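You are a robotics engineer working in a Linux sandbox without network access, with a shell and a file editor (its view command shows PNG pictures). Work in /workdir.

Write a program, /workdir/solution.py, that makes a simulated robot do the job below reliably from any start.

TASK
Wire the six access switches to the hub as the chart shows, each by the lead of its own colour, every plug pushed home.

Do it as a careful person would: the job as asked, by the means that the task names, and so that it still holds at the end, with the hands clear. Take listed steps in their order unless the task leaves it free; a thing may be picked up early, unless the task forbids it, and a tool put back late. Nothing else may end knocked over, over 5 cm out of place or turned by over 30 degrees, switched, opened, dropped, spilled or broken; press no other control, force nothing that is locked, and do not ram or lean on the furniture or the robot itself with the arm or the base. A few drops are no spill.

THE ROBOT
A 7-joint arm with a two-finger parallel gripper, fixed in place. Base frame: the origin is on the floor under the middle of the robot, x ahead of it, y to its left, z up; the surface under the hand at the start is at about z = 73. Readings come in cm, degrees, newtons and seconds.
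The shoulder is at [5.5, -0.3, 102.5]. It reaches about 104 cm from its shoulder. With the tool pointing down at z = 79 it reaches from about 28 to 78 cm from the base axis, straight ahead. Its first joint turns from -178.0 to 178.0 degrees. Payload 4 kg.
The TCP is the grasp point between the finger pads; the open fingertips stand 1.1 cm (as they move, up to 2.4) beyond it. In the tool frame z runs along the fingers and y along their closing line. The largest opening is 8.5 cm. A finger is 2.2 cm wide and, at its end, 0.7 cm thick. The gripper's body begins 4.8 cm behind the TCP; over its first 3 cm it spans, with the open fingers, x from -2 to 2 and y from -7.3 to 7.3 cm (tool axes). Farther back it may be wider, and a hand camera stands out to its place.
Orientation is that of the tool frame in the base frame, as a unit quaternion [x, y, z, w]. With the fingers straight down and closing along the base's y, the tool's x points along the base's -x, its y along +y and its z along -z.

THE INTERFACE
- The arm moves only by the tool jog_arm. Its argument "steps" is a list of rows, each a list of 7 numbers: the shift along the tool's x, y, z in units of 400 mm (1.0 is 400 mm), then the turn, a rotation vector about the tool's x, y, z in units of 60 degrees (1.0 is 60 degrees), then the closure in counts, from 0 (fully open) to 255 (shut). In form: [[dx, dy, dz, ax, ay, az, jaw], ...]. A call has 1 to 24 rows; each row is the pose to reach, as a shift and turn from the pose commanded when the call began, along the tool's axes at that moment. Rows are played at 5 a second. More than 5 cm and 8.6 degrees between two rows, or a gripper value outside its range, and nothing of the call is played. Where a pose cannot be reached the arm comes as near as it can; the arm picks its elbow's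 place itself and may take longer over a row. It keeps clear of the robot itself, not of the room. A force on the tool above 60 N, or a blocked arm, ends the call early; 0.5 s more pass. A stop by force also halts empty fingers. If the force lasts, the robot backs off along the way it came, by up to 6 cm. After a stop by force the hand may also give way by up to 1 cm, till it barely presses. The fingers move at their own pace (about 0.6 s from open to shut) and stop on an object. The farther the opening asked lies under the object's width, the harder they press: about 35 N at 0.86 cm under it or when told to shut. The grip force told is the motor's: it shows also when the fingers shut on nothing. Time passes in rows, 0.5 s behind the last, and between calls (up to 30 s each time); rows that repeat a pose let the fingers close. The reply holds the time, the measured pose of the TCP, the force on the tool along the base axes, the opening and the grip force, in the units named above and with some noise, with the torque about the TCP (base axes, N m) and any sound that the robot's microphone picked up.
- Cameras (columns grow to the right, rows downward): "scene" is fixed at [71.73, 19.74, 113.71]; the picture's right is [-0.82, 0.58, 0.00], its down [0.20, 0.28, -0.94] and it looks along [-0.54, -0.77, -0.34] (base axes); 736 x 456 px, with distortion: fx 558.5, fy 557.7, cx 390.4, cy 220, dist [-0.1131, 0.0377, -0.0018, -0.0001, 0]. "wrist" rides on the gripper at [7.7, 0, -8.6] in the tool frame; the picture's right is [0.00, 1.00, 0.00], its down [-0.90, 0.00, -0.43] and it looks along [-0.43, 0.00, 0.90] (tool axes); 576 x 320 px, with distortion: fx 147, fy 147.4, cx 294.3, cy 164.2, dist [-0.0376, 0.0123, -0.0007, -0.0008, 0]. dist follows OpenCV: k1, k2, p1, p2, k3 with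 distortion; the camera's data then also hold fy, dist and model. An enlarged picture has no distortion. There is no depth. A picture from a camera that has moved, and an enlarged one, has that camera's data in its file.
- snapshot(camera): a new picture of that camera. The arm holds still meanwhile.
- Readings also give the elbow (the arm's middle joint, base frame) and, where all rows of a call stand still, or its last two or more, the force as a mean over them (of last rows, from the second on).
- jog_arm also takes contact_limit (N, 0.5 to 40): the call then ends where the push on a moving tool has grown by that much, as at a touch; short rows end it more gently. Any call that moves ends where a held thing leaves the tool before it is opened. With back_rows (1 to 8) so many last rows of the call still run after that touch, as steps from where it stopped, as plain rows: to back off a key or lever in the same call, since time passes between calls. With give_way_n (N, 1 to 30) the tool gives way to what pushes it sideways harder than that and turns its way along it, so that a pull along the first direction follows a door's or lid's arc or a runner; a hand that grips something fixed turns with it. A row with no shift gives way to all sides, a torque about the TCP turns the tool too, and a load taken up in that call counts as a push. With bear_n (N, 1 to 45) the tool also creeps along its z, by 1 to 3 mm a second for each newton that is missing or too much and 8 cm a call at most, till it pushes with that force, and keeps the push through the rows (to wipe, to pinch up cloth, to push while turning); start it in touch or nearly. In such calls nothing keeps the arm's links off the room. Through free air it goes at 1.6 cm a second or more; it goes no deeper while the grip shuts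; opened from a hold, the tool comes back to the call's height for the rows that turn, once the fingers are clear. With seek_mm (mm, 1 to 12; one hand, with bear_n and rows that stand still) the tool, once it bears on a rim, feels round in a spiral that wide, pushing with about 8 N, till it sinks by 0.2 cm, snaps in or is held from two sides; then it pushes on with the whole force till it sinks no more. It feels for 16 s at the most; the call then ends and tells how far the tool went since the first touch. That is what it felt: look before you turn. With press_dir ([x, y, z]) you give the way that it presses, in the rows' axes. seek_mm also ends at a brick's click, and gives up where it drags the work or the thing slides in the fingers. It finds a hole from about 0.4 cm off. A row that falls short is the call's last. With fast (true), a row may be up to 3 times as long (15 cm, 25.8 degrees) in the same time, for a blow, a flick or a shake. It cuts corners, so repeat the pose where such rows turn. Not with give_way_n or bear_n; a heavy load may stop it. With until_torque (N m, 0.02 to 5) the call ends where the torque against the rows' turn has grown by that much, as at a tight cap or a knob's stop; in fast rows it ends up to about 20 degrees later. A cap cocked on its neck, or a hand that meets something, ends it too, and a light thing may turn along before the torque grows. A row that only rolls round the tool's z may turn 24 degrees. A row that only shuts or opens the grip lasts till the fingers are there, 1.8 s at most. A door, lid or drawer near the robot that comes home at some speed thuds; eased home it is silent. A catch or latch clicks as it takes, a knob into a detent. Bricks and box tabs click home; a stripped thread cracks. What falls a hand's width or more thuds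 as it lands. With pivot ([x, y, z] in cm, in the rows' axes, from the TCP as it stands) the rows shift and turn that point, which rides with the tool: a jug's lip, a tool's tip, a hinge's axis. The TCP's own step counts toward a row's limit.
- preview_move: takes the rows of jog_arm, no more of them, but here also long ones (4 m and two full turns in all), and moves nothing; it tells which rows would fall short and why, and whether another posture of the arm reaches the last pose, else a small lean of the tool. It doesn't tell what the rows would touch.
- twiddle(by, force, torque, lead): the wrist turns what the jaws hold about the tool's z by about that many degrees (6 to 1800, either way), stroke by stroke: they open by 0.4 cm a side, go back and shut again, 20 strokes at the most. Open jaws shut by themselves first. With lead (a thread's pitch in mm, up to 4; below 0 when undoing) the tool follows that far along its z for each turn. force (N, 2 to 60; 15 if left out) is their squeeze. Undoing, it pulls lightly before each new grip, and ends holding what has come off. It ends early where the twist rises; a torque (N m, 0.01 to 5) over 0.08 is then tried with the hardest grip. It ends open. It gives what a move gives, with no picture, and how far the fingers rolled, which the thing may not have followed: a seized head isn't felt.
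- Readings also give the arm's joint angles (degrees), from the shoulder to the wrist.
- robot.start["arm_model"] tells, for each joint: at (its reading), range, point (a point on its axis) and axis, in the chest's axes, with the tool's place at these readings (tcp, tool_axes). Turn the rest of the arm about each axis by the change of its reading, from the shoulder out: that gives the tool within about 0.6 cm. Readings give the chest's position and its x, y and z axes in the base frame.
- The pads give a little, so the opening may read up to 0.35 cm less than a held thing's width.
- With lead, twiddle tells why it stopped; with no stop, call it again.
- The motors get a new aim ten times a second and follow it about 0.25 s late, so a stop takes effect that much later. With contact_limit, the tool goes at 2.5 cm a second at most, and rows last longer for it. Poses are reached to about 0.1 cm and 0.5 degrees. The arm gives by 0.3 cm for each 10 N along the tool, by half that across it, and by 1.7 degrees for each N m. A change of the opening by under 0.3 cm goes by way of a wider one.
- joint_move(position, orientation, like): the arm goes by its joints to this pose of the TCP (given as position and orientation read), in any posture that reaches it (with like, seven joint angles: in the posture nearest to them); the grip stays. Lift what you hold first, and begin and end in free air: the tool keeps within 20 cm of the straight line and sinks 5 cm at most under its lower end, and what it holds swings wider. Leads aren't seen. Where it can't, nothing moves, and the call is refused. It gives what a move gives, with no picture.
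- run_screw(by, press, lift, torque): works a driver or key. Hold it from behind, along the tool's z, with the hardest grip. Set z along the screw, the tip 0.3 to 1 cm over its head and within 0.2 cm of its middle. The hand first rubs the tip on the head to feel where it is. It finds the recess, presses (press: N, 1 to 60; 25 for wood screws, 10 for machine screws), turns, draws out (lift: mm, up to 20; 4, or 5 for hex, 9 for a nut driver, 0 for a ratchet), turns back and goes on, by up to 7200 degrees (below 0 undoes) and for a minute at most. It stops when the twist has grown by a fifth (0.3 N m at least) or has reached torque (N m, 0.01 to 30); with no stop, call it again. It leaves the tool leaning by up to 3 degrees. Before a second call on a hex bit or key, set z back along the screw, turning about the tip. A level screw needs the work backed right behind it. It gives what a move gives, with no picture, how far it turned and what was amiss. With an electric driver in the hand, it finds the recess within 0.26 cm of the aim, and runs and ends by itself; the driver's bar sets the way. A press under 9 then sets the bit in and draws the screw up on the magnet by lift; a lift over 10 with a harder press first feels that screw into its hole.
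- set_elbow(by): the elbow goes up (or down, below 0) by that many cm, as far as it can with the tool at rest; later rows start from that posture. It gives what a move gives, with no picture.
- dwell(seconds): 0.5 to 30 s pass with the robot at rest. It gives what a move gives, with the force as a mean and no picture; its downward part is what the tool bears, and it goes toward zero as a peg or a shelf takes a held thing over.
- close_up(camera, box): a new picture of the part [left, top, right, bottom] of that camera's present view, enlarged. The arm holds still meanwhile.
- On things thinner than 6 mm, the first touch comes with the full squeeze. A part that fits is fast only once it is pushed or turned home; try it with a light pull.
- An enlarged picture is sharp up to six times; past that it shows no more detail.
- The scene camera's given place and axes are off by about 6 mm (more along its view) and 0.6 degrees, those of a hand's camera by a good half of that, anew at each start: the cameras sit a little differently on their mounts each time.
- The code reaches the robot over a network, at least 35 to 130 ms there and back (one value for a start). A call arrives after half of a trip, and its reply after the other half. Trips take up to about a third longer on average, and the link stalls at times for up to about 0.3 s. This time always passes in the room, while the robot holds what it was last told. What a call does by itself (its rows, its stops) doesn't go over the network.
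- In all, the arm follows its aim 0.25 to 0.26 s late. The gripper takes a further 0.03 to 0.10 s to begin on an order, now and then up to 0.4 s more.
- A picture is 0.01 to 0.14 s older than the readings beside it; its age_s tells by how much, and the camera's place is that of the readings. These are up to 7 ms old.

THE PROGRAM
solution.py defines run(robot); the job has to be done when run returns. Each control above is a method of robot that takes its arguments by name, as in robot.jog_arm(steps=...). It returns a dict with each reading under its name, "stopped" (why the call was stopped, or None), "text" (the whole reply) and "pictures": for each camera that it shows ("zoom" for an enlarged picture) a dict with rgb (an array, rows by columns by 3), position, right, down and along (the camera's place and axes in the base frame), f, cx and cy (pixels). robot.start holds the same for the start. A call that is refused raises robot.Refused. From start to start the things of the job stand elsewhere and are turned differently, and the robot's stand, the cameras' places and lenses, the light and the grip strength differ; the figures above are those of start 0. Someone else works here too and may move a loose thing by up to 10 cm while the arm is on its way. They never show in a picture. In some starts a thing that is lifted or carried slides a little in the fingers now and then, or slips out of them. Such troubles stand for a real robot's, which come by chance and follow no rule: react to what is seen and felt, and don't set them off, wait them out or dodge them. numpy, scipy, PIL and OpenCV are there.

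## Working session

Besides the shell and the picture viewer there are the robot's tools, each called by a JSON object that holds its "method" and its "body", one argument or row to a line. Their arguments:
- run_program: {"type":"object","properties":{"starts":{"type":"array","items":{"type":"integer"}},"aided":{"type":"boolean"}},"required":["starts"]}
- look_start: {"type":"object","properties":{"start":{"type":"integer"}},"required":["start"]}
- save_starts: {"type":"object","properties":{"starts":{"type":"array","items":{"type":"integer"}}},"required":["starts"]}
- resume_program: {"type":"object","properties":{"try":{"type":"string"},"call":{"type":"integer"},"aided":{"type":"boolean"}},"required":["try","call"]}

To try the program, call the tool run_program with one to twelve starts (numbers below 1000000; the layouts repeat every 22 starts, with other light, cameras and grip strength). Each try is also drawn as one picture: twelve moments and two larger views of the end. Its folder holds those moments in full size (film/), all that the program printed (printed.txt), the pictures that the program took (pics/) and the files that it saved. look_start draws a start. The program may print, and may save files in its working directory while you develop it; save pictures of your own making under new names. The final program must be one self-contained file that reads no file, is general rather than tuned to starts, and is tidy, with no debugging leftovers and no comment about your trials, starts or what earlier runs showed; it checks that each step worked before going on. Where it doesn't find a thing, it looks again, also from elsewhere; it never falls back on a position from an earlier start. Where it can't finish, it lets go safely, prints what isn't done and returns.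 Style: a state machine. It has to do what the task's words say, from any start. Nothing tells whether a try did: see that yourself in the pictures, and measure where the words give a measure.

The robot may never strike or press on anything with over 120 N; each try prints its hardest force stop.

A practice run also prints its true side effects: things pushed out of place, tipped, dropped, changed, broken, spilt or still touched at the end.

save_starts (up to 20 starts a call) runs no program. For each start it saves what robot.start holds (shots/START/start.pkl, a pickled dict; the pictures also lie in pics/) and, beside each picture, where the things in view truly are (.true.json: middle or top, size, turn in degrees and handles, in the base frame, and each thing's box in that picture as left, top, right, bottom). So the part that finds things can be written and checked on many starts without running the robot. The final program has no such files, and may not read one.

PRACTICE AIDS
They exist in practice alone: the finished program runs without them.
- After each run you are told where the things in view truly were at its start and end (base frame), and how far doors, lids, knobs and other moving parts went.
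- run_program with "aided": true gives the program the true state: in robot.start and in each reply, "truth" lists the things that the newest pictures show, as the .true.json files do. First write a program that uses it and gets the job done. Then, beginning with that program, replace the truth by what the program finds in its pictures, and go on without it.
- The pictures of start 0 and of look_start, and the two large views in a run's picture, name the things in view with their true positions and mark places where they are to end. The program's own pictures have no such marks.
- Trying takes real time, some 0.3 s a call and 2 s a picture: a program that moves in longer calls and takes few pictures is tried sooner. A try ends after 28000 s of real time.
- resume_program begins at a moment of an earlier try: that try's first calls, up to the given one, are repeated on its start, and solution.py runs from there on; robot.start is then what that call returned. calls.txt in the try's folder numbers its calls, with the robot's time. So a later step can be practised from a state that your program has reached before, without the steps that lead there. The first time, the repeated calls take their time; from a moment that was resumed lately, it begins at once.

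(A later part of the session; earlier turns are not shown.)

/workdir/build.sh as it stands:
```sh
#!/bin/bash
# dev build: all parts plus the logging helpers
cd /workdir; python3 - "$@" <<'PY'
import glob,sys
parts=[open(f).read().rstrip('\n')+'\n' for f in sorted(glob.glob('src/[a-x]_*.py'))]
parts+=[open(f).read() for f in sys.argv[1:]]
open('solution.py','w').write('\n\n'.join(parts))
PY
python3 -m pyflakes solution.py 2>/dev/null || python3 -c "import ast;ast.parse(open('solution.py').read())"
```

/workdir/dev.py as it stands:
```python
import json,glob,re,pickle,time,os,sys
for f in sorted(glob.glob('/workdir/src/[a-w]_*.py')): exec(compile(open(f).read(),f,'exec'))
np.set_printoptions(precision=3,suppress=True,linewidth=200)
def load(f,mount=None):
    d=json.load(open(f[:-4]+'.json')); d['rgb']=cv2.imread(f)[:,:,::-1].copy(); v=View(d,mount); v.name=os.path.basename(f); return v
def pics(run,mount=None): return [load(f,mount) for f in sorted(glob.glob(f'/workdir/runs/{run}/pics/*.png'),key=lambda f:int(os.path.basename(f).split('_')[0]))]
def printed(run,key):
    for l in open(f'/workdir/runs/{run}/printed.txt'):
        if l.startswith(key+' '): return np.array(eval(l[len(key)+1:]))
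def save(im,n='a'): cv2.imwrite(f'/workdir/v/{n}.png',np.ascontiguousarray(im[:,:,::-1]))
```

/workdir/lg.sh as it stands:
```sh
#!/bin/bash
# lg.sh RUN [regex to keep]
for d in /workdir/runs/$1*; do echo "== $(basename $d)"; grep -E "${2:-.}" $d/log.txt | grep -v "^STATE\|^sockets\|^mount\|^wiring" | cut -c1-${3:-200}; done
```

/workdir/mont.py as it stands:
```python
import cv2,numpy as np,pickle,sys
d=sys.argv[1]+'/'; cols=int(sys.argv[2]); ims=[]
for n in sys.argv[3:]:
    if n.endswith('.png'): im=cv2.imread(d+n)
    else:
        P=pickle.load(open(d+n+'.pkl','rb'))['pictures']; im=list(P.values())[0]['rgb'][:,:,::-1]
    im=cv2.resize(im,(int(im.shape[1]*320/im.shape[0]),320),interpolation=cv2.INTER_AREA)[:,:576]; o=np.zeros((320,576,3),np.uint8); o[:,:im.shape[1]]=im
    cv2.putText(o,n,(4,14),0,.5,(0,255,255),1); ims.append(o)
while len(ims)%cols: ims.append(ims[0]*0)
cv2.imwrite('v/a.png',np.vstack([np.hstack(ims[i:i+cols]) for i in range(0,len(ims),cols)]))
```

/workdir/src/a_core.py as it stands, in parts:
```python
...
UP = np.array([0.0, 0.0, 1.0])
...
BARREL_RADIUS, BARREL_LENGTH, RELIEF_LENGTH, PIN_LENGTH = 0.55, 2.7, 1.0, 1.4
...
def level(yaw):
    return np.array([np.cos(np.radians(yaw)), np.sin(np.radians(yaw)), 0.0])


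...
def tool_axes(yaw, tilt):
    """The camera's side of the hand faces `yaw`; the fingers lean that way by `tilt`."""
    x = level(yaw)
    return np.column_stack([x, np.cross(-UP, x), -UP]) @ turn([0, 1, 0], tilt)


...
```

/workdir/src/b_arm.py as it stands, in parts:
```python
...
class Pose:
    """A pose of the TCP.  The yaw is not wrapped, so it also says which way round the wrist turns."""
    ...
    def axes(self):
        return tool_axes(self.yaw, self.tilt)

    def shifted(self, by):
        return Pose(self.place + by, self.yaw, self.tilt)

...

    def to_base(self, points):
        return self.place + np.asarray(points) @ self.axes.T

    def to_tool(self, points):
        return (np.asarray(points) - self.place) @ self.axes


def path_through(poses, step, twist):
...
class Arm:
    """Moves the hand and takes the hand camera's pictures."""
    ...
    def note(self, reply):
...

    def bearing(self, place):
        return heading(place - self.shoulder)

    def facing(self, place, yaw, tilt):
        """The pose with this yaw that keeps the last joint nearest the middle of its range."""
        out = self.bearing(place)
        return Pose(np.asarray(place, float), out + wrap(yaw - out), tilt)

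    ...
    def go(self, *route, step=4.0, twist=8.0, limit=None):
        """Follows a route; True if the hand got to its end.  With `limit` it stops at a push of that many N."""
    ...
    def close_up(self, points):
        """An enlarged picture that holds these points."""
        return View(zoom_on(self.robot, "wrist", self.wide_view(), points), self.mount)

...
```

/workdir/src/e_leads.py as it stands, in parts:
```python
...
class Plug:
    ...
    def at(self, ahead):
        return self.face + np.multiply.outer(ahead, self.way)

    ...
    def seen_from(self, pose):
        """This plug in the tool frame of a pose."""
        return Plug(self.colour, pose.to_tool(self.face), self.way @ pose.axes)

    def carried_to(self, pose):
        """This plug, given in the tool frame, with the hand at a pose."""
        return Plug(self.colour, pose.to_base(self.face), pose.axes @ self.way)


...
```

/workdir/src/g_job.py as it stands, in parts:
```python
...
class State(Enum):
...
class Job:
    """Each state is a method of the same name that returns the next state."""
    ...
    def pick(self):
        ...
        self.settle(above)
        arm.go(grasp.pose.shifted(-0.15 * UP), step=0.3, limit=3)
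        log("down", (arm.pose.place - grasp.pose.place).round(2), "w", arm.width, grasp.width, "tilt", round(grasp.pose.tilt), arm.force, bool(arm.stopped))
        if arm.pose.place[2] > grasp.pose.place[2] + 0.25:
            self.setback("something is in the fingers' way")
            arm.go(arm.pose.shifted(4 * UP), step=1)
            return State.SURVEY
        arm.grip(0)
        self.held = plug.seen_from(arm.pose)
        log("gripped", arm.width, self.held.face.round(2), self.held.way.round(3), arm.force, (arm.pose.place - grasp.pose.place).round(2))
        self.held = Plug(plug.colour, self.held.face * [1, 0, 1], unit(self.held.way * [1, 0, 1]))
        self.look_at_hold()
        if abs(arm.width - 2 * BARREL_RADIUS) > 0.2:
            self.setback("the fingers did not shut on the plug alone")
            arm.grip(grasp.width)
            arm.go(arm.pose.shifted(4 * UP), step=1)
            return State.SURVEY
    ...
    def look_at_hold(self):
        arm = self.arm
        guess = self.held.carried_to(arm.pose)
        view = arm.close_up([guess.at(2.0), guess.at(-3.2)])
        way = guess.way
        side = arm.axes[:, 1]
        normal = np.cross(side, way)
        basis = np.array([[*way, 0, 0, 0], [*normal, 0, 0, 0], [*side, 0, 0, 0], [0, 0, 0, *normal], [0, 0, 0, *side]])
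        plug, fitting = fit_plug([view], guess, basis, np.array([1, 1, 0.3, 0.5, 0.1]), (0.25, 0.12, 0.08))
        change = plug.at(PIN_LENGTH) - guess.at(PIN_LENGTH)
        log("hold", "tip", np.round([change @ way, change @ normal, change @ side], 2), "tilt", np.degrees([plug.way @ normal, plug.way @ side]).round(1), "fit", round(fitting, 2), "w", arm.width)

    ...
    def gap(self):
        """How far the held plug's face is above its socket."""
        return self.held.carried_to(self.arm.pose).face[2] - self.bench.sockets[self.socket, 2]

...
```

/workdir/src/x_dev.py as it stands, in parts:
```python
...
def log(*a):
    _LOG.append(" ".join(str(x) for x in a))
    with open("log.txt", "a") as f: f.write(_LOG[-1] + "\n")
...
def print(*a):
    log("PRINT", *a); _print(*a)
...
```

{"method": "run_program", "body": {
  "starts": [0,6,7]
}}

```text
start 0: the program ran to its end; ended at 437 s after 415 calls; force stops 0; side effects: none; picture: runs/011_start0/film.png
truly, at the start (base frame, cm): red lead middle [34.8, -52.7, 73.3]; red plug middle [51.7, -36.5, 73.5], turned 94.0 degrees; red plug middle [18.0, -68.9, 73.5], turned 115.0 degrees; yellow lead middle [37.9, -63.2, 73.3]; yellow plug middle [53.5, -45.8, 73.5], turned -42.0 degrees; yellow plug middle [22.1, -80.4, 73.5], turned 135.0 degrees; green lead middle [25.3, -55.2, 73.3]; green plug middle [42.0, -39.2, 73.5], turned -53.0 degrees; green plug middle [11.2, -73.7, 73.5], turned 102.0 degrees; blue lead middle [16.4, -61.4, 73.4]; blue plug middle [35.7, -48.6, 73.5], turned -66.0 degrees; blue plug middle [-1.0, -76.9, 73.5], turned 133.0 degrees; orange lead middle [28.6, -44.9, 73.3]; orange plug middle [45.0, -28.3, 73.5], turned 58.0 degrees; orange plug middle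 [12.3, -61.7, 73.5], turned 126.0 degrees; purple lead middle [41.9, -56.9, 73.3]
truly, at the end (base frame, cm): red lead middle [30.0, -29.4, 85.4]; red plug middle [43.5, -23.7, 76.2], turned -163.0 degrees; red plug middle [23.4, -40.2, 76.8], turned -50.0 degrees; yellow lead middle [37.9, -63.2, 73.3]; yellow plug middle [53.5, -45.8, 73.5], turned -42.0 degrees; yellow plug middle [22.1, -80.4, 73.5], turned 135.0 degrees; green lead middle [24.1, -30.9, 81.4]; green plug middle [32.9, -34.3, 76.2], turned -179.0 degrees; green plug middle [25.8, -37.8, 76.8], turned -88.0 degrees; blue lead middle [10.3, -46.8, 85.2]; blue plug middle [21.0, -42.6, 76.8], turned -161.0 degrees; blue plug middle [10.3, -56.9, 76.2], turned -6.0 degrees; orange lead middle [5.1, -51.6, 85.2]; orange plug middle [13.8, -49.9, 76.8], turned 107.0 degrees; orange plug middle [4.9, -62.2, 76.2], turned -4.0 degrees; purple lead middle [41.9, -56.9, 73.3]

start 6: the program ran to its end; ended at 193 s after 186 calls; force stops 0; side effects: none; picture: runs/011_start6/film.png
truly, at the start (base frame, cm): red lead middle [49.8, -32.8, 73.5]; red plug middle [50.4, -9.5, 73.5], turned -174.0 degrees; red plug middle [46.8, -55.9, 73.5], turned -14.0 degrees; yellow lead middle [62.8, -25.5, 73.3]; yellow plug middle [59.8, -2.3, 73.5], turned 8.0 degrees; yellow plug middle [65.6, -48.6, 73.5], turned -173.0 degrees; green lead middle [42.4, -26.3, 73.3]; green plug middle [41.5, -3.0, 73.5], turned 15.0 degrees; green plug middle [43.3, -49.6, 73.5], turned 165.0 degrees; blue lead middle [49.5, -44.2, 73.3]; blue plug middle [51.9, -21.0, 73.5], turned 141.0 degrees; blue plug middle [46.8, -67.4, 73.5], turned 3.0 degrees; orange lead middle [47.8, -24.8,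 73.3]; orange plug middle [48.9, -1.6, 73.5], turned -1.0 degrees; orange plug middle [47.4, -48.0, 73.5], turned 177.0 degrees; purple lead middle [56.4, -41.5, 73.3]
truly, at the end (base frame, cm): red lead middle [49.0, -32.7, 73.3]; red plug middle [49.5, -9.4, 73.6], turned -178.0 degrees; red plug middle [45.9, -55.7, 73.6], turned -11.0 degrees; yellow lead middle [62.8, -25.5, 73.3]; yellow plug middle [59.8, -2.3, 73.5], turned 8.0 degrees; yellow plug middle [65.6, -48.6, 73.5], turned -173.0 degrees; green lead middle [42.4, -26.3, 73.3]; green plug middle [41.5, -3.0, 73.5], turned 15.0 degrees; green plug middle [43.3, -49.6, 73.5], turned 165.0 degrees; blue lead middle [26.0, -39.9, 77.0]; blue plug middle [24.9, -20.8, 73.6], turned -16.0 degrees; blue plug middle [37.5, -48.0, 76.2], turned 29.0 degrees; orange lead middle [47.7, -24.9, 73.3]; orange plug middle [48.9, -1.6, 73.6], turned 7.0 degrees; orange plug middle [47.1, -48.1, 73.6], turned 175.0 degrees; purple lead middle [56.4, -41.5, 73.3]
blue lead: the plug did not go in

start 7: the program ran to its end; ended at 523 s after 492 calls; force stops 0; side effects: none; picture: runs/011_start7/film.png
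truly, at the start (base frame, cm): red lead middle [36.5, -49.4, 73.4]; red plug middle [51.3, -31.6, 73.5], turned 140.0 degrees; red plug middle [25.0, -69.5, 73.5], turned -23.0 degrees; yellow lead middle [48.3, -63.1, 73.3]; yellow plug middle [65.4, -47.2, 73.5], turned -47.0 degrees; yellow plug middle [31.2, -78.9, 73.5], turned 132.0 degrees; green lead middle [25.6, -60.1, 73.3]; green plug middle [40.3, -42.0, 73.5], turned -39.0 degrees; green plug middle [10.7, -78.2, 73.5], turned 140.0 degrees; blue lead middle [31.3, -64.2, 73.3]; blue plug middle [47.0, -46.9, 73.5], turned 61.0 degrees; blue plug middle [15.7, -81.5, 73.5], turned -31.0 degrees; orange lead middle [32.9, -56.7, 73.3]; orange plug middle [49.4, -40.3, 73.5], turned 132.0 degrees; orange plug middle [16.4, -73.0, 73.5], turned 138.0 degrees; purple lead middle [38.0, -60.9, 73.3]
truly, at the end (base frame, cm): red lead middle [33.4, -34.1, 79.6]; red plug middle [47.0, -27.2, 76.2], turned -175.0 degrees; red plug middle [26.9, -43.7, 76.8], turned -104.0 degrees; yellow lead middle [48.3, -63.1, 73.3]; yellow plug middle [65.4, -47.2, 73.5], turned -47.0 degrees; yellow plug middle [31.2, -78.9, 73.5], turned 132.0 degrees; green lead middle [28.5, -45.3, 77.6]; green plug middle [36.4, -37.8, 76.2], turned -176.0 degrees; green plug middle [29.4, -41.4, 76.8], turned 18.0 degrees; blue lead middle [13.0, -48.3, 77.4]; blue plug middle [27.0, -46.0, 77.6], turned 55.0 degrees; blue plug middle [13.8, -60.5, 76.2], turned 16.0 degrees; orange lead middle [8.1, -54.2, 79.8]; orange plug middle [17.4, -53.4, 76.8], turned 120.0 degrees; orange plug middle [8.5, -65.8, 76.2], turned 13.0 degrees; purple lead middle [38.0, -60.9, 73.3]
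blue lead: the plug did not go in
```

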